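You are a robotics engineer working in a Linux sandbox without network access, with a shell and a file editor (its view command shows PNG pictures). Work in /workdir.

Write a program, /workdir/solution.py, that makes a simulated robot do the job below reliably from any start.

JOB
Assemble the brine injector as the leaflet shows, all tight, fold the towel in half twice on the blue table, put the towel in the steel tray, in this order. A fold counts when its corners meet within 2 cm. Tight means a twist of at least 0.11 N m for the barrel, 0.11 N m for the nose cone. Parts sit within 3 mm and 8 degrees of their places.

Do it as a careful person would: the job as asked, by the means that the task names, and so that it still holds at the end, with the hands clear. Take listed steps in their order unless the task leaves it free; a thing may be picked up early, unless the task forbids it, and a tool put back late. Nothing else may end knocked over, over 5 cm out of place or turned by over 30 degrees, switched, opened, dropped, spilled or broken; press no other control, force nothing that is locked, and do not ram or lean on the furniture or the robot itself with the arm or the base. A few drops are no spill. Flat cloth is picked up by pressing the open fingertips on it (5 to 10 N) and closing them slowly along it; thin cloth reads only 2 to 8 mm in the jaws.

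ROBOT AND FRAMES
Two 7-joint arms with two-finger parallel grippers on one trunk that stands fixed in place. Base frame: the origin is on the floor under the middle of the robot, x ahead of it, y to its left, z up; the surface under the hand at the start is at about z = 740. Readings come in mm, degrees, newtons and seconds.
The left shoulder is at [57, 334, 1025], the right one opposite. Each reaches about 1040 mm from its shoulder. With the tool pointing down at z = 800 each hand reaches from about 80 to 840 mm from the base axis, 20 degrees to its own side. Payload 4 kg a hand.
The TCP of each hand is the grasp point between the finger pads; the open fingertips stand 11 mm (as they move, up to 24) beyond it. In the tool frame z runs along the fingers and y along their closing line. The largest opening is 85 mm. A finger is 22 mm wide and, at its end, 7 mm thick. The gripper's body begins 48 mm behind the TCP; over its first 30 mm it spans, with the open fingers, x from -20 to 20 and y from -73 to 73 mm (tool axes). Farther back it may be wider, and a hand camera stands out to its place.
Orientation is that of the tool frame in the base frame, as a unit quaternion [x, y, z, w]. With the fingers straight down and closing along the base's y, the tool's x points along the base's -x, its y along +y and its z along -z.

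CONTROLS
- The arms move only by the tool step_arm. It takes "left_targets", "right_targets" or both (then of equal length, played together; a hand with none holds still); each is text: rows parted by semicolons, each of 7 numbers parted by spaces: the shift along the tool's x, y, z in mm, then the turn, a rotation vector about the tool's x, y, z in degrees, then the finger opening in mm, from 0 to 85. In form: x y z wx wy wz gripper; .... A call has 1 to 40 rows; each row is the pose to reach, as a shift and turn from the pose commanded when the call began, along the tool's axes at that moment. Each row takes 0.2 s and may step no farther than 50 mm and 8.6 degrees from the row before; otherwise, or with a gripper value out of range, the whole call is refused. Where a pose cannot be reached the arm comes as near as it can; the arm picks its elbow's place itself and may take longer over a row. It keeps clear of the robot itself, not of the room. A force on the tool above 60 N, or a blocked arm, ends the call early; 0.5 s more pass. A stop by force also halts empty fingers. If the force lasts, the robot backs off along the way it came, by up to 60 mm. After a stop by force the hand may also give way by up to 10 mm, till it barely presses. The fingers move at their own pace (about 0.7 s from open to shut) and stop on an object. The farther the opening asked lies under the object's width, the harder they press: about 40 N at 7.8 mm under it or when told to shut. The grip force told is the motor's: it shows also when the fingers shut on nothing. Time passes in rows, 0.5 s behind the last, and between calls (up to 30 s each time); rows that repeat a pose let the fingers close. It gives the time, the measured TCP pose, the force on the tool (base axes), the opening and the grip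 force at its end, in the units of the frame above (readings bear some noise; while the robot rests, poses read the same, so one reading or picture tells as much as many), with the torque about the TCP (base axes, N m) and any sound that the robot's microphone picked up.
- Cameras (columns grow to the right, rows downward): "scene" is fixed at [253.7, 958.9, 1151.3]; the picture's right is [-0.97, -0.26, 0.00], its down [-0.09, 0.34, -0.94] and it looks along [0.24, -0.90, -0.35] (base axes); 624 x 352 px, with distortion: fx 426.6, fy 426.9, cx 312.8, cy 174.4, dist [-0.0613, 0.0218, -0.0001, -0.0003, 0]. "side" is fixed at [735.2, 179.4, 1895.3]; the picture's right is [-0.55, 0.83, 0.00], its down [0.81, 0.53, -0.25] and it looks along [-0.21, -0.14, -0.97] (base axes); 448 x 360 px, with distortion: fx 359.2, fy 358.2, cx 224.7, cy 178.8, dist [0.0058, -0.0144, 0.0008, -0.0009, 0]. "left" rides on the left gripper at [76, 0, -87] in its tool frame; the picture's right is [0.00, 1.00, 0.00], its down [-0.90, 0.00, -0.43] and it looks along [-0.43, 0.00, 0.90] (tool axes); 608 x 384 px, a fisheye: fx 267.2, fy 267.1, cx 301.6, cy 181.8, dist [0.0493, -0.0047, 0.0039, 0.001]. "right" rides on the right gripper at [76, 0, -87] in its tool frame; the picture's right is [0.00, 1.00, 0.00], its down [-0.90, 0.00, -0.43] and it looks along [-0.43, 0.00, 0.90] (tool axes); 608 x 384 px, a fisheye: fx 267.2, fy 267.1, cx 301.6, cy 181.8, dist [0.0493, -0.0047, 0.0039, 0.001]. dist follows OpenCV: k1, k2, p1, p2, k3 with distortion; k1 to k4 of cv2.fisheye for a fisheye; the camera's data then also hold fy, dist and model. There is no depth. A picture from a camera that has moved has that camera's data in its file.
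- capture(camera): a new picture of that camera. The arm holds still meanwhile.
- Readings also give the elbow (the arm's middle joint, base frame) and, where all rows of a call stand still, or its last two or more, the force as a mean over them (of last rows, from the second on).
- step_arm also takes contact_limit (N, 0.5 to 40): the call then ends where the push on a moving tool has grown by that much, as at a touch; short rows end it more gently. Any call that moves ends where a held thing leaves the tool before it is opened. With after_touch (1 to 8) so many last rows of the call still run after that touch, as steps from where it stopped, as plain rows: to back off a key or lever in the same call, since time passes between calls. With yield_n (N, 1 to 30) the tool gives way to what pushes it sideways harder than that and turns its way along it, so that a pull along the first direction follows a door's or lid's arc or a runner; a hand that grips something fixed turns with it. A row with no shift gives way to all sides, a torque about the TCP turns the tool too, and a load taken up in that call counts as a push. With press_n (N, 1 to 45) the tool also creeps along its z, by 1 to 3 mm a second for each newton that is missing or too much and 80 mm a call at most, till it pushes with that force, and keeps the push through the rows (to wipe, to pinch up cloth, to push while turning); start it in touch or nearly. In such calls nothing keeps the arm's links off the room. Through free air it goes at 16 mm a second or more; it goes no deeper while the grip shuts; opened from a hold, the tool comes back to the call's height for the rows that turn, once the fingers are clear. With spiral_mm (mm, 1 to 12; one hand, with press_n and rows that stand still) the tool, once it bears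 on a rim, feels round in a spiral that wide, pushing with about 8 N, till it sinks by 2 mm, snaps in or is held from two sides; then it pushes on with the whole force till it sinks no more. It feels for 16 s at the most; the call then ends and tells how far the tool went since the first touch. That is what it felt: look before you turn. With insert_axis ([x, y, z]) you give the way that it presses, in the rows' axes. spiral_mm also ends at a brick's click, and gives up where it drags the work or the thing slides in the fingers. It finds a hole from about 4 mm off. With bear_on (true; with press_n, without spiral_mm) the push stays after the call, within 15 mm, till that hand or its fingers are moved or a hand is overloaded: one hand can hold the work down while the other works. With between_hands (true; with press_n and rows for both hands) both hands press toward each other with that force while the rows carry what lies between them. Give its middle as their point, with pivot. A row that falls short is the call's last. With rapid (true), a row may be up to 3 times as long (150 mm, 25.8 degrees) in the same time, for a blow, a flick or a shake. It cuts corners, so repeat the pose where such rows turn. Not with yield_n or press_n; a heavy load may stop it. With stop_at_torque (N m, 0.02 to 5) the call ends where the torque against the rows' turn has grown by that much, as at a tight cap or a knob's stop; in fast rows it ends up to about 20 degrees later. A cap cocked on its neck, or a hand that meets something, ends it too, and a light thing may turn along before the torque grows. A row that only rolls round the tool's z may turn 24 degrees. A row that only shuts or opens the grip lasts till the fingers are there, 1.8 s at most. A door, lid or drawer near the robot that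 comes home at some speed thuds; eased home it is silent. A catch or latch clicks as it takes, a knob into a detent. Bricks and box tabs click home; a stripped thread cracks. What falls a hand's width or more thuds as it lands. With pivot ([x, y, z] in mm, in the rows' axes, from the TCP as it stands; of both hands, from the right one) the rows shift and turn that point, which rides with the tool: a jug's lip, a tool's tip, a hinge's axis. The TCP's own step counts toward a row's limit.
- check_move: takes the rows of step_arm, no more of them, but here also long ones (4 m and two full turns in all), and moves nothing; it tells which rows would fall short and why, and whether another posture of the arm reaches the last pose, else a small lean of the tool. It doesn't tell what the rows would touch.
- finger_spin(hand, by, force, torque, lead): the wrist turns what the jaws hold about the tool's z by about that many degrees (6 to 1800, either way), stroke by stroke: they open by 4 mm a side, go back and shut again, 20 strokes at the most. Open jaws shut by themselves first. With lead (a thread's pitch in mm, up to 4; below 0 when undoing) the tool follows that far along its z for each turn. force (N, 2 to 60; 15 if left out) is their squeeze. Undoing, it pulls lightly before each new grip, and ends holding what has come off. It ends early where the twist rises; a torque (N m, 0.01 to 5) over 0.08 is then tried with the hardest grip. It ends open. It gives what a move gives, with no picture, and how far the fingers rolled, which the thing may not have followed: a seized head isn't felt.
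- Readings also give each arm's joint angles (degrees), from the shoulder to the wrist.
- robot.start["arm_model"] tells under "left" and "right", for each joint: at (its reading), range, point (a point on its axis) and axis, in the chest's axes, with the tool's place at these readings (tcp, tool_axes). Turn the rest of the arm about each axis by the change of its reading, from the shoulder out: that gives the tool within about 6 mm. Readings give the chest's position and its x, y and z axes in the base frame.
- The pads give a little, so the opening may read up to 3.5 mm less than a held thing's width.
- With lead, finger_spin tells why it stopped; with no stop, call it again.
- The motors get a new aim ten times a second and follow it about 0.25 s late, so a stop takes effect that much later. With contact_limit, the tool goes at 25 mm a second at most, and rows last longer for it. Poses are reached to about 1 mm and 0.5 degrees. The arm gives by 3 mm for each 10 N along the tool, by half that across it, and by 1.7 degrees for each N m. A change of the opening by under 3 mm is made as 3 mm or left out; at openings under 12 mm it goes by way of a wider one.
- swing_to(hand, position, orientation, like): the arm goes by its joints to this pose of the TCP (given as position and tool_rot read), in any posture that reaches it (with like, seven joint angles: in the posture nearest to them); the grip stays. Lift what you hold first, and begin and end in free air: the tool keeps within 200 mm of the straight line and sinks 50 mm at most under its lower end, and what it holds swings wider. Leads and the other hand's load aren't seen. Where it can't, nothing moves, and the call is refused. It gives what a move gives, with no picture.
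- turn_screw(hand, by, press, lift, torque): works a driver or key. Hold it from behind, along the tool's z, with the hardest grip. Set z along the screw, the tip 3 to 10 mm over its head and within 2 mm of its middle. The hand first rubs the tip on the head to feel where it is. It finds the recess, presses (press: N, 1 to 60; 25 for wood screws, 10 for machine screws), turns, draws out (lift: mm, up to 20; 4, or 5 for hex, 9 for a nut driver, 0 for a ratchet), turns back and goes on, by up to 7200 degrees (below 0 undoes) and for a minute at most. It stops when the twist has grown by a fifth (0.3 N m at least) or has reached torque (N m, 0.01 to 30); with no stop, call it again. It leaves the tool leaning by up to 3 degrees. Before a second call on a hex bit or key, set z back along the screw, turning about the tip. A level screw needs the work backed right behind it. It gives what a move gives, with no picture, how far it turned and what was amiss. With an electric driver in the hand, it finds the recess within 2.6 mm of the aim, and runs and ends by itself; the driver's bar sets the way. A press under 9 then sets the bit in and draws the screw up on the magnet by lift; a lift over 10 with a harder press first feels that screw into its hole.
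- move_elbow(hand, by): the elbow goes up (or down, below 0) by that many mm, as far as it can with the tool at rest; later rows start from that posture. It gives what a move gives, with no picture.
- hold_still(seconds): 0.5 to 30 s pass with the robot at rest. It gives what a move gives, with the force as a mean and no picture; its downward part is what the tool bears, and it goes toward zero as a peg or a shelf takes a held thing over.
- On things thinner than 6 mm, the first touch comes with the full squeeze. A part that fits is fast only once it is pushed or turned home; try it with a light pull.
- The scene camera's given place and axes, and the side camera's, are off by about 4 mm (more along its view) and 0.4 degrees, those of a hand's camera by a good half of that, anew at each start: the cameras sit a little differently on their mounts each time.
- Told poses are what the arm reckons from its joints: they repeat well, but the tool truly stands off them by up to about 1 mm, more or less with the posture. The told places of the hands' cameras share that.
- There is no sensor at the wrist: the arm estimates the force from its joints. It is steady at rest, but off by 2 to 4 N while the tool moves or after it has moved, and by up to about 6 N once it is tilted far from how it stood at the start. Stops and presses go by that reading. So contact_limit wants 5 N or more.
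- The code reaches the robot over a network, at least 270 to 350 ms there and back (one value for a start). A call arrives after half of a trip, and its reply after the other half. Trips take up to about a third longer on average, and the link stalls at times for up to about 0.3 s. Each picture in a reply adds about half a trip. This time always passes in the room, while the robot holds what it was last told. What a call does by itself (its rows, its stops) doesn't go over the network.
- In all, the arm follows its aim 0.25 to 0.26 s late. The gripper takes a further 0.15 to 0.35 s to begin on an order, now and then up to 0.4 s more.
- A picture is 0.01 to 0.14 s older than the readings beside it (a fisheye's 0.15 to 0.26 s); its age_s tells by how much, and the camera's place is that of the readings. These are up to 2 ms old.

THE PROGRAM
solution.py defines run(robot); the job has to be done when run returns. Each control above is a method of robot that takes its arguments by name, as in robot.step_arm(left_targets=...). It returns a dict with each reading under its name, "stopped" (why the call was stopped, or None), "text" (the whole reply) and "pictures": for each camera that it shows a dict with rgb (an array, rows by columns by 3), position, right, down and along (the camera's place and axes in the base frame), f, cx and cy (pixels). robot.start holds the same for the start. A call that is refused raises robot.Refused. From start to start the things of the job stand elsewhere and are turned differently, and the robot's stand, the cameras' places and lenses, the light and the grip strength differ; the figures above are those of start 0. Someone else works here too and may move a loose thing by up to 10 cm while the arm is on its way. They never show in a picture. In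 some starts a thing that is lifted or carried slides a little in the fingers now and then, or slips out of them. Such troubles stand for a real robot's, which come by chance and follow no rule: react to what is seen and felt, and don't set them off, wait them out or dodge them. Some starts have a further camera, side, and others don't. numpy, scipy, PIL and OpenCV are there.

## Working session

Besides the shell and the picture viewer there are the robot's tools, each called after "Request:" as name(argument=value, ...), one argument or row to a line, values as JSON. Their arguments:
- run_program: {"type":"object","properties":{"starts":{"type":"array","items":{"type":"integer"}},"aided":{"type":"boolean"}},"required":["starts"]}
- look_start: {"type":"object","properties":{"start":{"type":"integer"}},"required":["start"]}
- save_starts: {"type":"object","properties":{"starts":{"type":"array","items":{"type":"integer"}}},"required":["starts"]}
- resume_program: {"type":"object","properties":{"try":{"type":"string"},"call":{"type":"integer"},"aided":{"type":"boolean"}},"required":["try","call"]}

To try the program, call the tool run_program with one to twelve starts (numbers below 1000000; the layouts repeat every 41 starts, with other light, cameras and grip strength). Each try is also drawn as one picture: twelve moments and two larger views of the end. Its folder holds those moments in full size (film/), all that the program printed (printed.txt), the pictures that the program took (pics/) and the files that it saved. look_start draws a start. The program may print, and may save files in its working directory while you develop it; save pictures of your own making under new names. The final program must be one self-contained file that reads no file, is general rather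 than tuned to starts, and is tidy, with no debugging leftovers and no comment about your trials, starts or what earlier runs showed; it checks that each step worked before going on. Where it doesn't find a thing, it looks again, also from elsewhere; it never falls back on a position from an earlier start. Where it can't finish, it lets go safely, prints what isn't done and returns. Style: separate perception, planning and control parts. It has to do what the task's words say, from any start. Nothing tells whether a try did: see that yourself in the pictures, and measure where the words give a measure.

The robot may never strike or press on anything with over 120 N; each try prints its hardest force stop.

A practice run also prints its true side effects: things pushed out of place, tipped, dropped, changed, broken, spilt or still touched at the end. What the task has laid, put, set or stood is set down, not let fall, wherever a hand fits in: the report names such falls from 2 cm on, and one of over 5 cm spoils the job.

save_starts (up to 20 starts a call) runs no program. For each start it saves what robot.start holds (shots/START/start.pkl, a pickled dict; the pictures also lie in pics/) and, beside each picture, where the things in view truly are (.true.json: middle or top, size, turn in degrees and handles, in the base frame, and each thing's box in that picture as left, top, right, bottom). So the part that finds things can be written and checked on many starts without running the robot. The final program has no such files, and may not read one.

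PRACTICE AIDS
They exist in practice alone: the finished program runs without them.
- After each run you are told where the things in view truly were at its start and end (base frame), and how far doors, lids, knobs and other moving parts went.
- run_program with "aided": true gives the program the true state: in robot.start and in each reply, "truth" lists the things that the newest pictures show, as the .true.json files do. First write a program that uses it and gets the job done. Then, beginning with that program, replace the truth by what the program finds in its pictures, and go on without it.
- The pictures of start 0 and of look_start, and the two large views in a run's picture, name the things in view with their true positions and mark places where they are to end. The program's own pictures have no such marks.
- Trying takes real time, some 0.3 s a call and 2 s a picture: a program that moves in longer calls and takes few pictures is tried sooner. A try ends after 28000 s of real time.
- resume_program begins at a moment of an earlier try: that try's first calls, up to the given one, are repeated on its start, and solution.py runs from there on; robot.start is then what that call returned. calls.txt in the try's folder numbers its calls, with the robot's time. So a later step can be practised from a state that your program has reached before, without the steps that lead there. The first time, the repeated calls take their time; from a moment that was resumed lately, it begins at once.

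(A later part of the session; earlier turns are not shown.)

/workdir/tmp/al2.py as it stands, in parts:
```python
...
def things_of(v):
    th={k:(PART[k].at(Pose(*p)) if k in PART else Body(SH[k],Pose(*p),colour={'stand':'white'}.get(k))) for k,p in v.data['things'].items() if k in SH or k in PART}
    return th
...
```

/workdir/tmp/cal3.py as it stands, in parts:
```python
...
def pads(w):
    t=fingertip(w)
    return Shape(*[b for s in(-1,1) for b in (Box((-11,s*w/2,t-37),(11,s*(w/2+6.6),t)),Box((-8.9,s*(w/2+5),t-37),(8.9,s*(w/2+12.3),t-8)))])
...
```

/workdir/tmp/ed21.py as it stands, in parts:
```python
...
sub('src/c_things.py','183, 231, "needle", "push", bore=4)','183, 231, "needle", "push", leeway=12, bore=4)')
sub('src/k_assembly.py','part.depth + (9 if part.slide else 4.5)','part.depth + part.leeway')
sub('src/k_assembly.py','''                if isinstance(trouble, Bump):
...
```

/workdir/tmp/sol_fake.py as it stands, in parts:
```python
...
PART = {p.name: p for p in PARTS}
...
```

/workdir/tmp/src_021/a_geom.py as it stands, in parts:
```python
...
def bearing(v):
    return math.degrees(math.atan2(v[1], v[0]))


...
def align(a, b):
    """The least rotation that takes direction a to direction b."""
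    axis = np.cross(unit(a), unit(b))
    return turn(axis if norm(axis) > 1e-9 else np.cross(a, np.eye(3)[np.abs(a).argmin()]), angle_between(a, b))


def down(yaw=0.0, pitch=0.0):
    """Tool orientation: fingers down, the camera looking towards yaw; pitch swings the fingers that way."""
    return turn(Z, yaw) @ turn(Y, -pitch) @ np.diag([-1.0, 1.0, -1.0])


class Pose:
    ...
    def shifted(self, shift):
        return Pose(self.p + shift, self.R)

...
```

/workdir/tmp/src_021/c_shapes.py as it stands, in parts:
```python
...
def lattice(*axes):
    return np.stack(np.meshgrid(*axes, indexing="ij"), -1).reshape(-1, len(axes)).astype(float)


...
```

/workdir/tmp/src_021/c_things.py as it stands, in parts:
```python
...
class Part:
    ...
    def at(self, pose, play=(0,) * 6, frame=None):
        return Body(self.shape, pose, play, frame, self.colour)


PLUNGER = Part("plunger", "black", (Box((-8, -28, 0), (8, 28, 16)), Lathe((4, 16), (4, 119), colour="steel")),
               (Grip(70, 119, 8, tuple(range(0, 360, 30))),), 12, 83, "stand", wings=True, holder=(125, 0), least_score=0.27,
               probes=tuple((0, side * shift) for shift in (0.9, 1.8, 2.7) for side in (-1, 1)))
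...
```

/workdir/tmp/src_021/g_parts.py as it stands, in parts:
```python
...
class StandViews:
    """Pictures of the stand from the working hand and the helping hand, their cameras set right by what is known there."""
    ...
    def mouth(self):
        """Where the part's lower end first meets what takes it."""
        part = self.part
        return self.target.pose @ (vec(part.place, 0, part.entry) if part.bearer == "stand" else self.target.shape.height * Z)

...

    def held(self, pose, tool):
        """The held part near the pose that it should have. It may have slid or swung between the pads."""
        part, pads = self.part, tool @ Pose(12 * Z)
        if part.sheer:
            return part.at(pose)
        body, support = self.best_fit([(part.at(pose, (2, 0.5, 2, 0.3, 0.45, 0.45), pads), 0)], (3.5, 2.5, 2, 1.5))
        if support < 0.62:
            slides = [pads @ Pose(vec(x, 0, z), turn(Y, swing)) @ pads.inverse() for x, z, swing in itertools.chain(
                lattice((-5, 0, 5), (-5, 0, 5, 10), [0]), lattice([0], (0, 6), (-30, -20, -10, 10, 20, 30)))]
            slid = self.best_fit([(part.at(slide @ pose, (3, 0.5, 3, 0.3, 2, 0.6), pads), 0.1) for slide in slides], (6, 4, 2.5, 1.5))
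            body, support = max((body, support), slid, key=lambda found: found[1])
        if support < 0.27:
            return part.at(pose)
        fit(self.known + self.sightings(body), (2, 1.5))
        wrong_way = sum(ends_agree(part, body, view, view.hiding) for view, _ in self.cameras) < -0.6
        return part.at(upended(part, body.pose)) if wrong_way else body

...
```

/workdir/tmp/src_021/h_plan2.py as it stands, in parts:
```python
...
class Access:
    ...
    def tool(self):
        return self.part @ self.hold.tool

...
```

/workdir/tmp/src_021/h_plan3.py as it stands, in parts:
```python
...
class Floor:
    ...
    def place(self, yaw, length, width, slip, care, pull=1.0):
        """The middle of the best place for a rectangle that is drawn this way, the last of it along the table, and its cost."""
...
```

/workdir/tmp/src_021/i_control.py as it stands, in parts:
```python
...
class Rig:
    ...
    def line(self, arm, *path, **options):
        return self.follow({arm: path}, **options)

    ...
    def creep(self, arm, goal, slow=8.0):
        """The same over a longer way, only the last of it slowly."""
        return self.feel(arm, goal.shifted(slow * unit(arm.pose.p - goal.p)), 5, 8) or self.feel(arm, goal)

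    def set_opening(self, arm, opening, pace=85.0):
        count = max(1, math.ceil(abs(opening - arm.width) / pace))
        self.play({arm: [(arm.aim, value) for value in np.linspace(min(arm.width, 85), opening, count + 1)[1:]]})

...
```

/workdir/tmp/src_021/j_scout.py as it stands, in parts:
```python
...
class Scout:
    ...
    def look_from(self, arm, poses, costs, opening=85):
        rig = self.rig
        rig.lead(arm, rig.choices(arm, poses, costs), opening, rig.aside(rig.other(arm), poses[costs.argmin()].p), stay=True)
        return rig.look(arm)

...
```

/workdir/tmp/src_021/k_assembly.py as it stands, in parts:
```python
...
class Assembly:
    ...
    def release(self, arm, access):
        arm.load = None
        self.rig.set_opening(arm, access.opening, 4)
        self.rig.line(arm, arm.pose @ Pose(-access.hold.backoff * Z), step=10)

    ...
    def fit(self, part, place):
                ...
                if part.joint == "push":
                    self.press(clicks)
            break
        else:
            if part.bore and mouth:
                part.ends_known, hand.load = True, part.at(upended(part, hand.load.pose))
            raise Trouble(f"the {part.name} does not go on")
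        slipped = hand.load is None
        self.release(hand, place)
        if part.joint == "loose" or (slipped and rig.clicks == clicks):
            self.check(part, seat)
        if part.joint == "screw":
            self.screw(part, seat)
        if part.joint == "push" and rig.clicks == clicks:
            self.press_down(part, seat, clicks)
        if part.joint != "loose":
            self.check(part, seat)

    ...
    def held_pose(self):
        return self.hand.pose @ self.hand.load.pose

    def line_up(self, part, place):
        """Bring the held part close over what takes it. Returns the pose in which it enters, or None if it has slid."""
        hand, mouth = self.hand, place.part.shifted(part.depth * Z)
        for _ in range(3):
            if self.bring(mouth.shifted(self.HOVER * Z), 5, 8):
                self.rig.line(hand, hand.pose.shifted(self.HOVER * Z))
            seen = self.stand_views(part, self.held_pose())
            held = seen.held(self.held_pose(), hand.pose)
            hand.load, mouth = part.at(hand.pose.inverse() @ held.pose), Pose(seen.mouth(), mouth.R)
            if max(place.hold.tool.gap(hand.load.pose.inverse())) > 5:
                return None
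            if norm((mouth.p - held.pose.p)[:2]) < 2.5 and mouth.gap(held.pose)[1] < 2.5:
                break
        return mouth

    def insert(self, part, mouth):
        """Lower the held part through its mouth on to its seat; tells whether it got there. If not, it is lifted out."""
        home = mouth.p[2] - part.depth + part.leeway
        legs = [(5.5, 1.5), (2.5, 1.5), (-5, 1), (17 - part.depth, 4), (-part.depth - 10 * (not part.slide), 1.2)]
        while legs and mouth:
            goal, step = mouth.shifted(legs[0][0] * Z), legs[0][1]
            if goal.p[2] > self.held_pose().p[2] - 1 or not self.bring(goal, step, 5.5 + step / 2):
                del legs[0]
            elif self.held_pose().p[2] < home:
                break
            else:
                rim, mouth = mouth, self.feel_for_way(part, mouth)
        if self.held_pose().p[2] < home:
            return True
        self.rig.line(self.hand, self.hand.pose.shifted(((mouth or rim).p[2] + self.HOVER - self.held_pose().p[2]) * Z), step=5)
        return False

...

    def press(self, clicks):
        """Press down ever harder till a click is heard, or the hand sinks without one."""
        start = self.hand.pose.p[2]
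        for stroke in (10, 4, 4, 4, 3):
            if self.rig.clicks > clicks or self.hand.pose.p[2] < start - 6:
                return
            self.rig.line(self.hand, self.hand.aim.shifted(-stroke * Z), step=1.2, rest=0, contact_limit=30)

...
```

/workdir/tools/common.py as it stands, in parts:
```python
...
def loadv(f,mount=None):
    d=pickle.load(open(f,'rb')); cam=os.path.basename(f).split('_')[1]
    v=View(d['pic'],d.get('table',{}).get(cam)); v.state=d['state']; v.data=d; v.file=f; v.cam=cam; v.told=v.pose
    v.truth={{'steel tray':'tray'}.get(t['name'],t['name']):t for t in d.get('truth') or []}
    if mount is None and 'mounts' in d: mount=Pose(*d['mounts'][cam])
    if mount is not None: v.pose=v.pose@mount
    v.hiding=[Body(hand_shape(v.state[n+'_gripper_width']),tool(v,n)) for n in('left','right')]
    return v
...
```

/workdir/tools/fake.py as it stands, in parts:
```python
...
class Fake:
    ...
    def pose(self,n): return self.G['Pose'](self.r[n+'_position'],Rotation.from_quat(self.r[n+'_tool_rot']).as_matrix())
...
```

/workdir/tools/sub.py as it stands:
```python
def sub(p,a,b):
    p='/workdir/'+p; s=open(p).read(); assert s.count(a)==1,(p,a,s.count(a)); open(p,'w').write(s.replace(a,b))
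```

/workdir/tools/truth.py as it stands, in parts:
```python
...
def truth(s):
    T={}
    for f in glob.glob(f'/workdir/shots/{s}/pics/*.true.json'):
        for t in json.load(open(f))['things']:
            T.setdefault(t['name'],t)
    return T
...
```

```bash
cd /workdir; grep -n -A14 'NEEDLE = \|PLUNGER = ' src/c_things.py | cut -c1-220 | head -60; grep -n -A16 'def threaded_by' src/h_plan2.py; grep -n -A32 '^class Part' src/c_things.py
```

```text
91:PLUNGER = Part("plunger", "black", (Box((-8, -28, 0), (8, 28, 16)), Lathe((4, 16), (4, 119), colour="steel")),
92-               (Grip(70, 119, 8, tuple(range(0, 360, 30))),), 12, 83, "stand", wings=True, holder=(125, 0), least_score=0.27,
93-               probes=tuple((0, side * shift) for shift in (0.9, 1.8, 2.7) for side in (-1, 1)))
94-COLLAR = Part("dose collar", "purple", (Lathe((10.5, 0), (10.5, 14)),),
95-              (Grip(0, 14, 21),), 28, 131, "plunger", slide=26, leeway=9, either_way_up=True)
96-SPRING = Part("return spring", "steel", (Lathe((6.3, 0), (6.3, 28)),),
97-              (Grip(0, 28, 13.5),), 42, 131, "plunger", slide=5, leeway=9, either_way_up=True, least_score=0.3, sheer=True,
98-              probes=tuple(reach * heading(angle)[:2] for reach in (1.6, 3) for angle in (90, 270, 30, 210, 150, 330)))
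99-CAP = Part("winged cap", "red", (Lathe((18, 0), (18, 7)), Lathe((13.3, 7), (13.3, 15)),
100-                                 Box((-7.5, 18, 0), (7.5, 40, 15)), Box((-7.5, -18, 0), (7.5, -40, 15))),
101-           (Grip(0, 7, 36, (60, 90, 120, 240, 270, 300)), *(Grip(0, 15, 15, (90, 270), wing, 4) for wing in (31, -31)),
102-            Grip(0, 15, 80, (0, 180), cost=12)), 70, 131, "plunger", wings=True)
103-PISTON = Part("piston", "yellow", (Lathe((13, 0), (13, 16.5), (10, 19)),),
104-              (Grip(0, 16.5, 26),), 119, 131, "plunger", "push", bore=4)
105-BARREL = Part("barrel", "steel", (Lathe((16.5, 0), (16.5, 80)),),
--
109:NEEDLE = Part("needle", "brass", (Lathe((7, 0), (7, 17.5), (3, 20)), Lathe((1.9, 20), (1.9, 62), colour="steel")),
110-              (Grip(0, 17.5, 14),), 168, 177, "nose cone", "push", holder=(60, -33))
111-GUARD = Part("needle guard", "orange", (Lathe((7, 0), (7, 51.5), (6, 53)),),
112-             (Grip(0, 51.5, 14),), 183, 231, "needle", "push", leeway=12, bore=4)
113-NOZZLE = Part("wide nozzle", "black", (Lathe((7.5, 0), (7.5, 20)), Lathe((3.5, 20), (3.5, 40))),
114-              (Grip(0, 20, 15), Grip(23, 40, 7, cost=4)), 12, 20, "stand", "push", place=-52)
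115-PARTS = (PLUNGER, COLLAR, SPRING, CAP, PISTON, BARREL, CONE, NEEDLE, GUARD, NOZZLE)
116-PART_NAMED = {part.name: part for part in PARTS}
205:def threaded_by(part, pose, stand):
206-    """How far a part has got on to what takes it."""
207-    above = pose @ part.shape.middle - seat_pose(part, stand) @ part.shape.middle
208-    return max(part.entry - part.seat - above[2], 0) if norm(above[:2]) < 6 and above[2] > -4 else 0
209-
210-
211-def pick_station(planner, arm, part, pose):
212-    return Station(planner, arm, part, likenesses(part, pose), 40 + threaded_by(part, pose, planner.things["stand"]), 0, part.caution)
213-
214-
215-def plan_press(planner, arm, part, pose):
216-    """The access to a part that is to be pressed home from above, or None."""
217-    accesses, _ = plan_transfer(presses_of(part), [Station(planner, arm, part, likenesses(part, pose), 55 + 30 * (part is NEEDLE))])
218-    return accesses and accesses[0]
219-
220-
221-def plan_spin(planner, arm, part, pose):
61:class Part:
62-    name: str
63-    colour: str
64-    pieces: tuple
65-    grips: tuple
66-    seat: float  # height of its lower end over the table, once assembled
67-    entry: float  # the same, where it first meets what takes it
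68-    bearer: str  # the thing that takes it
69-    joint: str = "loose"  # or "push", "screw"
70-    place: float = 0.0  # along the stand's x
71-    slide: float = 0.0  # the last of its way, where no hand fits in
72-    leeway: float = 4.5  # how much short of that it may come to a stop
73-    bore: float = 0.0  # radius of a blind hole in the lower end
74-    either_way_up: bool = False  # as far as can be seen
75-    ends_known: bool = False  # set once pictures are no longer to decide which end is which
76-    caution: float = 0.0  # extra room for the fingers, once they have met something beside it
77-    probes: tuple = ()  # where to try it, along the stand's x and y, if it catches; others feel round in a spiral
78-    wings: bool = False  # it has a side, along its y, that has to line up with the forks
79-    holder: tuple = ()  # where the drying board has a holder for it
80-    least_score: float = 0.42  # of a match that counts as seeing it
81-    sheer: bool = False  # one sees through it, so that a single view says little
82-
83-    def __post_init__(self):
84-        self.shape = Shape(*self.pieces)
85-        self.depth = self.entry - self.seat - self.slide
86-
87-    def at(self, pose, play=(0,) * 6, frame=None):
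88-        return Body(self.shape, pose, play, frame, self.colour)
89-
90-
91-PLUNGER = Part("plunger", "black", (Box((-8, -28, 0), (8, 28, 16)), Lathe((4, 16), (4, 119), colour="steel")),
92-               (Grip(70, 119, 8, tuple(range(0, 360, 30))),), 12, 83, "stand", wings=True, holder=(125, 0), least_score=0.27,
93-               probes=tuple((0, side * shift) for shift in (0.9, 1.8, 2.7) for side in (-1, 1)))
```

```bash
cd /workdir; grep -n -A6 '^def down\|^def bearing' src/a_geom.py; grep -ln 'StandViews' tmp/*.py tools/*.py exp/*.py 2>/dev/null; ls runs/021_start189 | head; grep -n -B2 -A22 'pkl' exp/e8.py | head -80; cat src/m_job.py; grep -n -A14 'def creep\|def set_opening\|def choices\|def attempts\|def time_used' src/i_control.py
```

```text
44:def bearing(v):
45-    return math.degrees(math.atan2(v[1], v[0]))
46-
47-
48-def turn(axis, angle):
49-    return Rotation.from_rotvec(unit(axis) * math.radians(angle)).as_matrix()
50-
--
70:def down(yaw=0.0, pitch=0.0):
71-    """Tool orientation: fingers down, the camera looking towards yaw; pitch swings the fingers that way."""
72-    return turn(Z, yaw) @ turn(Y, -pitch) @ np.diag([-1.0, 1.0, -1.0])
73-
74-
75-class Pose:
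76-    def __init__(self, p, R=None):
tmp/al.py
tmp/al2.py
tmp/fk3.py
tmp/sol_asm.py
tmp/sol_fake.py
exp/e8.py
calls.txt
film
film.png
log.txt
pics
printed.txt
solution.py
start.pkl
v001_left_survey.pkl
v002_right_survey.pkl


# ---------------------------------------------------------------------------
# The job
# ---------------------------------------------------------------------------

def run(robot):
    rig = Rig(robot)
    scout = Scout(rig)
    undone = ["assemble the injector", "fold the towel twice and put it in the tray"]
    try:
        scout.survey()
        Assembly(rig, scout).run()
        undone.pop(0)
        with rig.avoiding(Body(ROUND_INJECTOR, rig.things["stand"].pose)):
            TowelWork(rig, scout).run()
        print("The injector is assembled, and the folded towel lies in the tray.")
    except Exception as failure:
        print(f"Not done: {'; '.join(undone)} ({failure}).")
    rig.let_go()
76:    def time_used(self):
77-        """The share of the time allowed that has gone."""
78-        return (time.time() - self.begun) / self.TIME_ALLOWED
79-
80:    def attempts(self):
81-        """Count the attempts at a step for as long as there is time."""
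82-        return itertools.takewhile(lambda _: self.time_used() < 1, itertools.count())
83-
84-    @staticmethod
85-    def rows(arm, track):
86-        steps = [(arm.aim.inverse() @ pose, opening) for pose, opening in track]
87-        return "; ".join(" ".join(f"{value:.2f}" for value in (*step.p, *rotvec(step.R), opening)) for step, opening in steps)
88-
89-    def play(self, tracks, **options):
90-        """Run rows of (pose, opening), given for each arm that moves. Returns why they were stopped, or None."""
91-        for first in range(0, len(next(iter(tracks.values()))), 40):
92-            targets, goals = {}, {}
93-            for arm, track in tracks.items():
94-                targets[arm.name + "_targets"] = self.rows(arm, track[first:first + 40])
--
134:    def creep(self, arm, goal, slow=8.0):
135-        """The same over a longer way, only the last of it slowly."""
136-        return self.feel(arm, goal.shifted(slow * unit(arm.pose.p - goal.p)), 5, 8) or self.feel(arm, goal)
137-
138:    def set_opening(self, arm, opening, pace=85.0):
139-        count = max(1, math.ceil(abs(opening - arm.width) / pace))
140-        self.play({arm: [(arm.aim, value) for value in np.linspace(min(arm.width, 85), opening, count + 1)[1:]]})
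141-
142-    def travel(self, arm, goal, opening):
143-        """Go through free air to a (pose, joints), round whatever is known to stand in the way; tells whether it was done."""
144-        for detour in (0, 0, 1, 2.5):
145-            stops, before = self.planner.route(arm, *goal, detour), arm.pose
146-            if stops is None:
147-                return False
148-            rows = self.planner.rows_for(arm, stops)
149-            if rows and self.glide({arm: rows}, {arm: opening}):
150-                return True
151-            if arm.pose is before and self.swing(arm, stops):
152-                if abs(opening - arm.opening) > 2:
--
190:    def choices(self, arm, poses, costs=0.0):
191-        """The cheapest few of these poses as (pose, joints), wherever the other arm is now."""
192-        return Planner([arm], self.things).choices(arm, poses, costs)
193-
194-    def lead(self, arm, goals, opening, places, ahead=(), stay=False):
195-        """Take an arm to the first of these (pose, joints) that it gets to, and the other to one of its places.
196-
197-        The places, poses with their costs, keep clear of the stops ahead too. With stay it moves only if it has to."""
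198-        other = self.other(arm)
199-        for goal in goals:
200-            with arm.imagined(*goal, ahead):
201-                free = stay and apart(arm.claimed()[None], other.claimed()[None])[0] > 25
202-            if free and self.travel(arm, goal, opening):
203-                return
204-            with arm.imagined(*goal, ahead):
```

```bash
cd /workdir; cat tmp/al2.py | head -50; sed -n 1,140p exp/e8.py; cat tools/sub.py; sed -n 100,134p src/i_control.py
```

```text
import sys; sys.path.insert(0,'tools')
from common import *
SH={'table':TABLE.shape,'table top':TABLE_TOP,'stand':STAND,'board':BOARD,'tray':TRAY,'leaflet':LEAFLET,'pegs':BOARD_PEGS}
def things_of(v):
    th={k:(PART[k].at(Pose(*p)) if k in PART else Body(SH[k],Pose(*p),colour={'stand':'white'}.get(k))) for k,p in v.data['things'].items() if k in SH or k in PART}
    return th
def samples(name,runs=(10,11,13,14,15,16)):
    for r in runs:
        for s in runstarts(r):
            fs=files(r,s,name+' align')
            for a,b in zip(fs,fs[1:]):
                if '_left_' in a and '_right_' in b:
                    V=[loadv(a),loadv(b)]
                    if V[0].data['loads']['left'] is not None: yield '%d:%d %s'%(r,s,os.path.basename(a)[1:4]),V
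if __name__=='__main__':
  for name in sys.argv[1:]:
    part=PART[name]
    for tag,V in samples(name):
        T=tool(V[0],'left'); pose=T@Pose(*V[0].data['loads']['left']); th=things_of(V[0]); t=V[1].truth.get(name) or V[0].truth.get(name)
        if not t: continue
        sv=StandViews(V,th,part,pose); b,sup=sv.held(pose,T),0; c=np.array(t['centre']); tilt=min(t['tilt'],180-t['tilt'])
        print(name[:6],tag,'hold tilt %3.0f'%angle_between(T.R[:,2],-Z),'true-prior',((c-pose@part.shape.middle)@T.R).round(1),'t%d'%tilt,'| est-true',((b.middle-c)@T.R).round(1),'t%.0f'%angle_between(b.axis,Z),'sup %.2f'%sup)
def tb(n):
    t = TRUTH[n]; return 'truth %s t%d y%d z%s' % (t['centre'], t['tilt'], t['yaw'], t['foot_top_z'])
def tw():
    t = TRUTH['towel']; c = np.array(t['own_corners'])
    return 'own %s open %s top %s' % ((c - [0, 0, 740]).astype(int).tolist(), t['lies_open'], t['top_z'] - 740), 'gaps', sorted(int(norm(a - b)) for a, b in itertools.combinations(c, 2)), {k: v for k, v in t.items() if k not in ('name', 'centre', 'corners', 'own_corners', 'lies_open', 'top_z', 'box')} or ''
def safe(f, *a):
    try: return f(*a)
    except Exception as e: return '-'
def wrap_method(owner, name, before=None, after=None):
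    old = owner[name] if isinstance(owner, dict) else getattr(owner, name)
    def new(*a, **k):
        try: before and before(*a, **k)
        except Exception: log('SPYERR', traceback.format_exc())
        t0 = time.process_time()
        r = old(*a, **k); CPU[0] = time.process_time() - t0
        try: after and after(r, *a, **k)
        except Exception: log('SPYERR', traceback.format_exc())
        return r
    if isinstance(owner, dict): owner[name] = new
    else: setattr(owner, name, new)
CPU = [0]
def tag(t): TAG[0] = t
def spy_all(rig):
    G = globals(); now = lambda: 't=%.0f' % rig.reply['t']
    real_print = print
    G['print'] = lambda *a, **k: real_print(*a, **k) if k else (real_print(*a), log('PRINT', *a))
    wrap_method(Scout, 'survey', lambda s: tag('survey'), lambda r, s: [log('SURVEY', now(), n, b.middle, b.axis, safe(tb, n)) for n, b in s.things.items() if n in PART or n == 'stand'])
    wrap_method(G, 'search', None, lambda r, p, *a: log('SEARCH', p.name, r[0] and r[0].middle, '%.2f' % r[1], 'cpu %.1f' % CPU[0], safe(tb, p.name)))
    wrap_method(G, 'find_furniture', None, lambda r, v: log('FURN', [(n, b.pose.p[:2].round().tolist(), round(float(s), 2)) for n, (b, s) in r.items()]))
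    wrap_method(G, 'find_tray', None, lambda r, v: log('TRAY', r[0].pose.p, '%.0f %.2f' % (bearing(r[0].pose.R[:, 0]), r[1]), TRUTH.get('tray', {}).get('top')))
    wrap_method(Scout, 'hunt', lambda s, p, spot: (tag(p.name + ' hunt'), log('HUNT', p.name, spot, safe(tb, p.name))))
    wrap_method(Assembly, 'persist', lambda s, p, aim: (tag(p.name + ' look'), log('=====', p.name, aim, now())))
    wrap_method(G, 'plan_step', None, lambda r, *a: log('STEP', 'cpu %.1f' % CPU[0], r and ' '.join(map(str, (r.arm.name, r.part.name, r.kind, r.pick.hold.slant, 'hold', r.pick.hold.tool.p, 'costs', np.array([r.pick.hold.cost, r.pick.cost, r.place.cost]), 'open', r.pick.opening, r.place.opening, 'pick z', r.pick.tool.R[:, 2], 'place z', r.place.tool.R[:, 2])))))
    scores = []
    wrap_method(G, 'recognise', None, lambda r, *a: scores.append(r[1]))
    wrap_method(G, 'match', None, lambda r, e, b, reaches: len(reaches) == 1 and log('SEEN', e[0].part.name, b.middle, b.axis, 'scores %.2f %.2f' % (scores[-1], r), safe(tb, e[0].part.name)))
    wrap_method(Assembly, 'take', lambda s, step: tag(step.part.name + ' take'), lambda r, s, step: log('TAKEN', 'width %.1f' % step.arm.width))
    wrap_method(Assembly, 'line_up', lambda s, p, place: tag(p.name + ' align'), lambda r, s, p, place: log('MOUTH', r and r.p))
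    wrap_method(StandViews, 'held', None, lambda r, s, pose, tool: log('HELD', s.part.name, r.middle, r.axis, 'change', (tool.inverse() @ r.middle) - (tool.inverse() @ (pose @ s.part.shape.middle)), rotvec(tool.R.T @ r.pose.R @ pose.R.T @ tool.R), 'off', s.mouth() - r.pose.p, 'known', [round(getattr(k, 'support', -1), 2) for k in s.known], 'cpu %.1f' % CPU[0], safe(tb, s.part.name)))
    wrap_method(Assembly, 'bring', None, lambda r, s, *a: log('   bottom', (s.hand.pose @ s.hand.load.pose).p - TABLE_Z * Z, 'TOUCH' * bool(r)))
    wrap_method(Assembly, 'insert', lambda s, p, m: tag(p.name + ' insert'), lambda r, s, p, m: log('INSERT', r, (s.hand.pose @ s.hand.load.pose).p - TABLE_Z * Z))
    wrap_method(Assembly, 'press', None, lambda r, s, c: log('PRESSED', 'clicks', rig.clicks - c, s.hand.load and s.held_pose().p - TABLE_Z * Z))
    wrap_method(Assembly, 'press_down', lambda s, p, *a: (tag(p.name + ' pressdown'), log('PRESS DOWN')))
    wrap_method(Assembly, 'feel_for_way', lambda s, p, m: log('CAUGHT'), lambda r, s, p, m: log('FELT', r and r.p - m.p))
    wrap_method(Scout, 'mind_board', None, lambda r, *a: r or log('BOARD MOVED'))
    wrap_method(Assembly, 'spin', None, lambda r, s, *a: log('SPIN', r, {k: v for k, v in rig.reply.items() if not k.startswith(('left', 'right', 'chest', 'truth', 'text', 'pic'))}))
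    wrap_method(Assembly, 'check', lambda s, p, seat: tag(p.name + ' done'))
    wrap_method(StandViews, 'seated', None, lambda r, s, pose: log('SEATED', s.part.name, r[0].pose.p - TABLE_Z * Z, 'rise %.1f' % (r[0].pose.p[2] - pose.p[2]), 'sup %.2f' % r[1], safe(tb, s.part.name)))
    def looked(o, s):
        log('LOOK', now(), 'folds', len(s.folds), 'area %.2f' % (o.area / 101500), 'rect %.0f %.0f %.0f' % (*o.rectangle(s.spine)[1:], o.fold_gap(s.spine, *s.folds[-1]) if s.folds else 0), 'weaves', [(len(w.cells), w.last.astype(int).tolist(), w.hems.round(1).tolist()) for w in o.weaves[:2]], *safe(tw))
    wrap_method(TowelWork, 'inspect', lambda s: tag('inspect%d' % len(s.folds)), looked)
    def planned(r, *a):
        option, courses = r; tag('pre')
        if courses: log('PLAN', '%.1fs' % CPU[0], 'optcost %.1f' % option.cost, 'fold', np.array(option.folded), 'span %.0f' % (-norm(option.nips[0].point - option.nips[1].point) if option.hang.slack else option.hang.span), 'drop %.0f' % option.hang.drop, 'lean %.0f' % option.lean, {id(SPREAD): 'SPREAD', id(CARRY): 'CARRY'}.get(id(option.pinch), '-'), 'front %.0f way %.0f' % (bearing(front_of(option.nips)), bearing(option.way)), [(c.arm.name, round(float(c.cost), 1), c.poses[1].p.round().tolist(), round(angle_between(c.poses[1].R[:, 2], -Z))) for c in courses], 'nips', [n.point[:2].round().tolist() for n in option.nips])
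    wrap_method(G, 'plan_handling', None, planned)
    def drawn(r, s, courses, stages, step):
        log('DRAW', stages.start, r, [c.arm.width for c in courses])
        if HANG and stages.start == 3 and stages.stop == 5 and courses[0].poses[5].p[2] < 950:
            tag('hang%d' % len(s.folds)); rig.robot.capture(camera='scene'); log('HANG', *safe(tw))
    wrap_method(TowelWork, 'tauten', None, lambda r, s, o, c: log('TAUT', r, '%.0f' % o.hang.span))
    wrap_method(Outline, 'corners', None, lambda r, s: log('CORNERS', [(round(float(t), 2), p[:2].round().tolist()) for t, p, _ in r[:4]]))
    wrap_method(TowelWork, 'draw', None, drawn)
    wrap_method(Outline, 'likeness_near', None, lambda r, *a: log('LIKE', r))
HANG = False
def begin(robot):
    robot = Spy(robot); rig = robot.rig = Rig(robot); spy_all(rig)
    return rig, Scout(rig)
def guarded(rig, *jobs):
    for job in jobs:
        try: job()
        except Exception: log('FAIL', traceback.format_exc()); print('FAIL', traceback.format_exc().splitlines()[-1]); rig.let_go()
    log('END t=%.0f cpu %.0f' % (rig.reply['t'], time.process_time()))
def towel_only(rig, scout):
    far = scout.overview()
    rig.things['injector'] = Body(Shape(Lathe((22, 70), (22, 240)), Box((-8, -40, 70), (8, 40, 85)), Lathe((8, 12), (8, 52), at=(-52, 0))), rig.things['stand'].pose)
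    rig.things.update({n: true_body(n) for n in PART if n in TRUTH})
    rig.things['towel'] = find_towel(far[2:], rig.things) or scout.hunt_towel()
    obstacles = Planner.obstacles; Planner.obstacles = lambda self, *a: obstacles(self, *a, *(n for n in PART if n != 'plunger'))
    TowelWork(rig, scout).run()
def assembly_only(rig, scout):
    scout.survey(); Assembly(rig, scout).run()
def run(robot):
    rig, scout = begin(robot)
    guarded(rig, lambda: assembly_only(rig, scout), lambda: TowelWork(rig, scout).run())
def sub(p,a,b):
    p='/workdir/'+p; s=open(p).read(); assert s.count(a)==1,(p,a,s.count(a)); open(p,'w').write(s.replace(a,b))

    def in_reach(self, tracks):
        targets = {arm.name + "_targets": self.rows(arm, track[::-math.ceil(len(track) / 40)][::-1]) for arm, track in tracks.items()}
        try:
            text = self.robot.check_move(**targets)["text"]
        except self.robot.Refused:
            return False
        return "every row is in reach" in text and "fall short" not in text

    def glide(self, ways, openings):
        """Run each arm through its rows of (pose, joints), if they are in reach; tells whether it was done."""
        tracks = {arm: [(pose, openings.get(arm, arm.opening) if i > len(way) - 4 else arm.opening)
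                        for i, (pose, _) in enumerate(way + way[-1:])] for arm, way in ways.items()}
        if not self.in_reach(tracks):
            return False
        stopped = self.play(tracks)
        if stopped:
            raise Bump(f"an arm was stopped on its way: {stopped}")
        return all(max(arm.pose.gap(way[-1][0])) < 5 for arm, way in ways.items())

    def follow(self, paths, step=35.0, rest=1, **options):
        """Move each arm on straight lines through the poses of its path, all in the same time."""
        paths = {arm: [arm.aim, *path] for arm, path in paths.items()}
        counts = paces(paths.values(), step, 7.5)
        return self.play({arm: [(pose, arm.opening) for pose in through(path, counts) + path[-1:] * rest]
                          for arm, path in paths.items()}, **options)

    def line(self, arm, *path, **options):
        return self.follow({arm: path}, **options)

    def feel(self, arm, goal, step=1.5, limit=6.0):
        """Move slowly towards the goal; tells whether something was touched on the way."""
        return bool(self.line(arm, goal, step=step, rest=0, contact_limit=limit)) or norm(goal.p - arm.pose.p) > 2.5

    def creep(self, arm, goal, slow=8.0):
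```

```bash
cd /workdir; cat > tmp/ed22.py <<'E'
import sys; sys.path.insert(0,'tools')
from sub import sub
sub('src/g_parts.py','''    def held(self, pose, tool):
        """The held part near the pose that it should have. It may have slid or swung between the pads."""''','''    def held(self, pose, tool, slid_far=False):
        """The held part near the pose that it should have. It may have slid or swung between the pads."""''')
sub('src/g_parts.py','''lattice([0], (0, 6), (-30, -20, -10, 10, 20, 30)))]''','''lattice([0], (0, 6), (-30, -20, -10, 10, 20, 30)),
                lattice([0], range(14, 50, 4), [0]) if slid_far else ())]''')
sub('src/k_assembly.py','''            held = seen.held(self.held_pose(), hand.pose)''','''            held = seen.held(self.held_pose(), hand.pose, hand.width < place.hold.width - 4)''')
sub('src/k_assembly.py','''        home = mouth.p[2] - part.depth + part.leeway
''','''        home, clicks = mouth.p[2] - part.depth + part.leeway, self.rig.clicks

        def is_home():
            return self.held_pose().p[2] < home or (part.joint == "push" and self.rig.clicks > clicks)

''')
sub('src/k_assembly.py','''        while legs and mouth:
''','''        while legs and mouth and self.rig.clicks == clicks:
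''')
sub('src/k_assembly.py','''            elif self.held_pose().p[2] < home:
                break''','''            elif is_home():
                break''')
sub('src/k_assembly.py','''        if self.held_pose().p[2] < home:
            return True
        self.rig.line(self.hand, self.hand.pose.shifted(((mouth or rim).p[2] + self.HOVER - self.held_pose().p[2]) * Z), step=5)
''','''        if is_home():
            return True
        lift = max((mouth or rim).p[2] + self.HOVER - self.held_pose().p[2], 3)
        self.rig.line(self.hand, self.hand.pose.shifted(lift * Z), step=5)
''')
sub('src/k_assembly.py','''        while legs and mouth and self.rig.clicks == clicks:
''','''        while legs and mouth:
''')
sub('src/k_assembly.py','''        self.release(hand, place)
        if part.joint == "loose" or''','''        self.release(hand, place)
        if slipped and part is PLUNGER:
            self.straighten(part, seat)
        if part.joint == "loose" or''')
sub('src/k_assembly.py','''    def press(self, clicks):''','''    def straighten(self, part, seat):
        """Stand a part upright that may lean between the forks: the jaws close round it from wide, but don't grip."""
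        rig, hand, top = self.rig, self.hand, seat.p + part.shape.height * Z
        poses = [Pose(top + 45 * Z, down(bearing(seat.R[:, 0]) + roll)) for roll in (0, 180)]
        self.things[part.name] = part.at(seat)
        self.scout.look_from(hand, poses, np.zeros(2), 80)
        above = hand.pose
        if not rig.creep(hand, above.shifted(-55 * Z)):
            rig.set_opening(hand, part.grips[0].width + 4, 5)
            rig.set_opening(hand, 40, 10)
        rig.line(hand, above, step=10)

    def press(self, clicks):''')
E
python3 tmp/ed22.py; grep -n -A9 '^class Grip' src/c_things.py; tools/build.sh; cat > tmp/al3.py <<'E'
import sys; sys.path.insert(0,'tools'); sys.path.insert(0,'tmp')
from al2 import *
part=PART['needle']
for a,b in (('059','060'),('061','062')):
    V=[loadv('runs/021_start189/v%s_left_needle-align.pkl'%a),loadv('runs/021_start189/v%s_right_needle-align.pkl'%b)]
    T=tool(V[0],'left'); pose=T@Pose(*V[0].data['loads']['left']); th=things_of(V[0]); t=V[1].truth.get('needle') or V[0].truth.get('needle')
    sv=StandViews(V,th,part,pose); bd=sv.held(pose,T,True); print(bd.middle,bd.axis,t['centre'])
E
python3 tmp/al3.py; cat tools/dry*.* 2>/dev/null | head -60; ls tools
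```

```text
49:class Grip:
50-    """A stretch along a part's z that the pads may hold."""
51-
52-    low: float
53-    high: float
54-    width: float
55-    azimuths: tuple = (0,)  # of the closing line, from the part's y
56-    wing: float = 0.0  # how far out along the part's y it lies
57-    cost: float = 0.0
58-
3267 solution.py
[578.21 270.5  948.  ] [0.01 0.01 1.  ] [579.0, 271.0, 949.0]
[579.01 270.11 937.73] [-0. -0.  1.] [580.0, 270.0, 938.0]
#!/bin/bash
# dry.sh EXTRA STARTS... : dry run on the kinematic stand-in
cd /workdir; X=$1; shift; [ "$X" = - ] && X=
tools/build.sh exp/e8.py exp/which.py tmp/fk3.py $X >/dev/null; cp solution.py tmp/sol_fake.py
SOL=/workdir/tmp/sol_fake.py tools/par.sh tools/fake.py "$@" 2>&1 | grep -v "^At the\|^FAIL\|^The " | cut -c1-400
build.sh
common.py
dry.sh
fake.py
ls.sh
lv.sh
mont.py
moves.py
par.sh
sub.py
times.py
tl.sh
truth.py
```

```bash
cd /workdir; cat src/l_towel.py
```

```text
# ---------------------------------------------------------------------------
# Control: the towel
# ---------------------------------------------------------------------------

class TowelWork:
    """Spreads, folds and stows the towel, all by one means: pinch it up, let it hang, and draw it out flat."""

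    TOLERANCE = 20.0  # within which the corners of a fold have to meet

    def __init__(self, rig, scout):
        self.rig, self.scout, self.floor = rig, scout, Floor(rig.things)
        self.spot, self.long = rig.things["towel"].pose.p, Y
        self.folds, self.spine, self.last, self.wary, self.setbacks, self.thickness = [], X, [], True, 0, 0.0
        self.side = 1  # whether the four corners lie to the left (1) or right (-1) of the way that the spine faces
        self.habit = 0  # how many times in a row the towel was stretched, or, below 0, shaken out

    def run(self):
        for attempt in self.rig.attempts():
            try:
                if self.advance(min(max(attempt - 6, 0) + 3 * self.setbacks, 8)):
                    return
            except Trouble as trouble:
                print(f"At the towel: {trouble}")
                self.setbacks += 1
                self.rig.let_go()
            if self.setbacks > 12:
                break
        raise Failure("the towel could not be folded and stowed")

    def advance(self, variety):
        """Look at the towel and do what it needs next; tells whether nothing was left to do."""
        things = self.rig.things
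        if len(self.folds) == 2:
            self.scout.find_again("tray", find_tray)
        outline = self.inspect()
        stowed = len(self.folds) == 2 and outline.share_in(things["tray"]) > 0.5
        if self.folds and not self.is_folded(outline, stowed):
            self.folds = []
        if len(self.folds) == 2 and outline.share_in(things["tray"]) > 0.97:
            return True
        if len(self.folds) == 2:
            options = stowings(things["tray"], outline, self.spine, self.side)
        elif self.folds:
            options = second_folds(self.floor, outline, self.spine, self.folds[0])
        else:
            options = (first_folds(self.floor, outline, self.spine * bool(self.last))
                       + stretchings(self.floor, outline, self.last, 5 * max(self.habit - 1, 0))
                       + shakings_out(self.floor, outline, self.last, 4 * max(-self.habit - 2, 0)))
        for option in options:
            option.cost += variety * self.rig.chance.random()
        done = self.handle(options, outline)
        if done and done.folded:
            self.folds.append(done.folded)
        if done:
            self.habit = 0 if self.folds else max(self.habit, 0) + 1 if done.hang.neat else min(self.habit, 0) - 1
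        return False

    def is_folded(self, outline, stowed):
        """Whether the corners are seen to meet. Some lie hidden, so a margin is asked for while there is time to begin anew."""
        spine, depth = self.folds[-1]
        if stowed:
            gap, limits = outline.corner_gap(self.spine, spine, self.side), (14, self.TOLERANCE)
        elif len(self.folds) == 2:
            gap, limits = outline.fold_gap(self.spine, spine, depth, self.side), (13, self.TOLERANCE)
        else:
            gap, limits = outline.fold_gap(self.spine, spine, depth), (11.5, 15)
        return gap < np.interp(self.rig.time_used(), (0.3, 0.8), limits)

    def inspect(self):
        """The towel's outline, seen from above."""
        rig = self.rig
        for distance in (380 if self.folds else 460, 460, 500, 540):
            angles = lattice(range(0, 360, 15), (-10, 0, 10, -25))
            poses = [viewpoint(self.spot, distance, down(bearing(self.long) + 90 + yaw, pitch), 15) for yaw, pitch in angles]
            costs = np.abs(angles[:, 1] + 10) / 10 + np.abs(wrap(angles[:, 0], 90)) / 10 + np.abs(wrap(angles[:, 0], 180)) / 30
            rig.lead(rig.right, rig.choices(rig.right, poses, costs), 85, rig.aside(rig.left, self.spot))
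            outline = Outline(rig.look(rig.right), rig.things, self.spot)
            rig.things["towel"] = outline.body(45) if outline.area else self.scout.hunt_towel()
            shift, self.spot = norm(rig.things["towel"].pose.p - self.spot), rig.things["towel"].pose.p
            if outline.area and (shift < 90 or outline.free.mean() > 0.95):
                return outline
        raise Trouble("the towel is not to be seen in full")

    def handle(self, options, outline):
        """Carry out the best of these options; returns it if the cloth was held to the end."""
        rig = self.rig
        option, courses = self.approach(options)
        arms = [course.arm for course in courses]
        if self.wary and (outline.likeness_near(option.nips[-1].point, rig.look(arms[-1])) or 1) < 0.45:
            self.wary = False
            return None
        self.wary = True
        held = self.pinch(option, courses) and self.lay(option, courses)
        rig.follow({arm: [arm.pose @ Pose(-55 * Z)] for arm in arms}, step=12)
        self.setbacks = 0 if held else self.setbacks + 1
        if held:
            self.side = np.sign(np.cross(self.spine, front_of(option.nips))[2]) if option.folded else self.side
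            self.spine, self.spot = option.way, vec(*option.end[:2], TABLE_Z) - (option.hang.drop - option.pinch.ahead) / 2 * option.way
            self.long = self.spine if option.hang.drop > option.hang.span + 20 else np.cross(Z, self.spine)
            self.last = abreast(option.end + (option.pinch.ahead - 28) * option.way, option.way, option.hang.span, 0, len(arms))
        return option if held else None

    def approach(self, options):
        """Bring the hands over the nips of the best option whose whole course is in reach from there."""
        rig = self.rig
        for _ in range(4):
            option, courses = plan_handling(rig.planner, options)
            if courses is None:
                break
            with contextlib.suppress(Blocked):
                if self.hover(courses, option.pinch.sweep) and rig.in_reach({c.arm: [(pose, 20) for pose in c.way] for c in courses}):
                    return option, courses
            options = [other for other in options if other.nips is not option.nips or other.way @ option.way < 0.99]
        raise Trouble("the hands can't get at the towel")

    def hover(self, courses, opening):
        rig, arms = self.rig, [course.arm for course in courses]
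        if len(courses) == 2:
            return rig.travel_both({c.arm: (c.poses[0], c.joints[0]) for c in courses}, dict.fromkeys(arms, opening))
        stops, idle = list(zip(courses[0].way, courses[0].joints)), rig.other(arms[0])
        nearest = max((pose.p for pose in courses[0].way), key=lambda point: idle.kinematics.outward * point[1])
        rig.lead(arms[0], stops[:1], opening, rig.aside(idle, nearest), stops[::3])
        return True

    def pinch(self, option, courses):
        """Gather the cloth up between the fingers and lift it a little. If the hold is no good, smooth it out again."""
        rig, pinch = self.rig, option.pinch
        creeps = {course.arm: pinch.creep * nip.outward for course, nip in zip(courses, option.nips)}
        rig.follow({c.arm: [c.poses[1].shifted((fingertip(pinch.sweep) - 13) * Z)] for c in courses}, step=15, rest=0)
        for wait in (8, 2, 2):
            start = min(pinch.sweep, *(arm.width + 1 for arm in creeps))
            widths = [start] * wait + [*np.linspace(start, 0, round(start / pinch.pace) + 1), 0]
            if not rig.play({arm: [(arm.aim.shifted((start - width) / pinch.sweep * creep), width) for width in widths]
                             for arm, creep in creeps.items()}, press_n=10 if self.setbacks else pinch.press):
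                break
        pressed = {arm: arm.pose for arm in creeps}
        if self.draw(courses, slice(2, 3), 12) and (pinch is not FOLDS[1] or self.holds_evenly(option, list(creeps))):
            self.thickness = self.thickness if self.folds else min(arm.width for arm in creeps)
            return True
        rig.follow({arm: [pose.shifted(HOVER * Z)] for arm, pose in pressed.items()}, step=10, rest=0)
        self.smooth({arm: -creep for arm, creep in creeps.items()}, pinch.sweep)
        return False

    def holds_evenly(self, option, arms):
        """Whether both hands have shut on the folded towel, and its four corners are equally far from them."""
        inner, outer = sorted(arms, key=lambda arm: -arm.pose.p @ self.spine)
        view, foot, front = self.rig.look(outer), outer.pose @ (fingertip(0) * Z), front_of(option.nips)
        inward = unit((inner.pose.p - outer.pose.p) * [1, 1, 0])
        reaches = [overhangs(view, foot, sign * front, inward) - sign * OVERLAPS[1] for sign in (1, -1)]
        return max(inner.width, outer.width) < 9 + self.setbacks and np.ptp(reaches) < 11 + 2 * self.setbacks

    def smooth(self, shifts, sweep):
        """Set the fingertips down on the cloth and open them along it, while each hand makes its shift."""
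        widths = [0] * 6 + list(np.linspace(0, sweep, round(sweep / 5) + 1))
        self.rig.play({arm: [(arm.aim.shifted((fingertip(width) - fingertip(0) - HOVER + 1) * Z + width / sweep * shift), width)
                             for width in widths] for arm, shift in shifts.items()}, press_n=5)

    def lay(self, option, courses):
        """Let the cloth hang, draw it out and open the fingers; tells whether they held it to the end."""
        rig, arms = self.rig, [course.arm for course in courses]
        held = not option.hang.slack or self.draw(courses, slice(3, 4), 25) and self.tauten(option, courses)
        held = held and self.draw(courses, slice(3, 5), 25) and self.draw(courses, slice(5, 8), 18)
        held = held and (not option.pinch.smooths or self.draw(courses, slice(8, -1), 9))
        if not held:
            self.last = []
            if len(arms) == 2:
                rig.follow({course.arm: [course.poses[-2].shifted(25 * Z)] for course in courses}, step=20, contact_limit=12)
            rig.follow({arm: [arm.pose.shifted(min(TABLE_Z + 45 - arm.pose.p[2], 0) * Z)] for arm in arms}, step=20, contact_limit=8)
        if held and option.pinch.smooths:
            self.smooth(dict.fromkeys(arms, option.pinch.stroke * option.way), option.pinch.sweep)
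        else:
            rig.play({arm: [(arm.aim, width) for width in (16, 32)] for arm in arms})
        return held

    def tauten(self, option, courses):
        """Move the hands apart till the cloth is taut between them, and fit the rest of their courses to that span."""
        def line():
            first, second = (course.arm.pose @ (fingertip(0) * Z) for course in courses)
            return second - first

        shift = (WIDEST - norm(line())) / 2 * unit(line() * [1, 1, 0])
        self.rig.follow({c.arm: [c.arm.aim.shifted(sign * shift)] for c, sign in zip(courses, (-1, 1))}, step=4, rest=0, contact_limit=6)
        option.hang = Hang.by_corners(norm(line()) - 6)
        for course, nips in zip(courses, zip(*option.stages())):
            course.poses[3:-1] = [nip.tool(*course.stance) for nip in nips[3:]]
        return min(course.arm.width for course in courses) > 0.9

    def draw(self, courses, stages, step):
        """Run through some stages; tells whether each hand got there with the cloth, and with more than one layer of a folded one."""
        self.rig.follow({course.arm: course.poses[stages] for course in courses}, step=step)
        arrived = all(norm(course.arm.pose.p - course.poses[stages][-1].p) < 22 for course in courses)
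        return arrived and min(course.arm.width for course in courses) > (1.25 * self.thickness if self.folds else 0.9)
```

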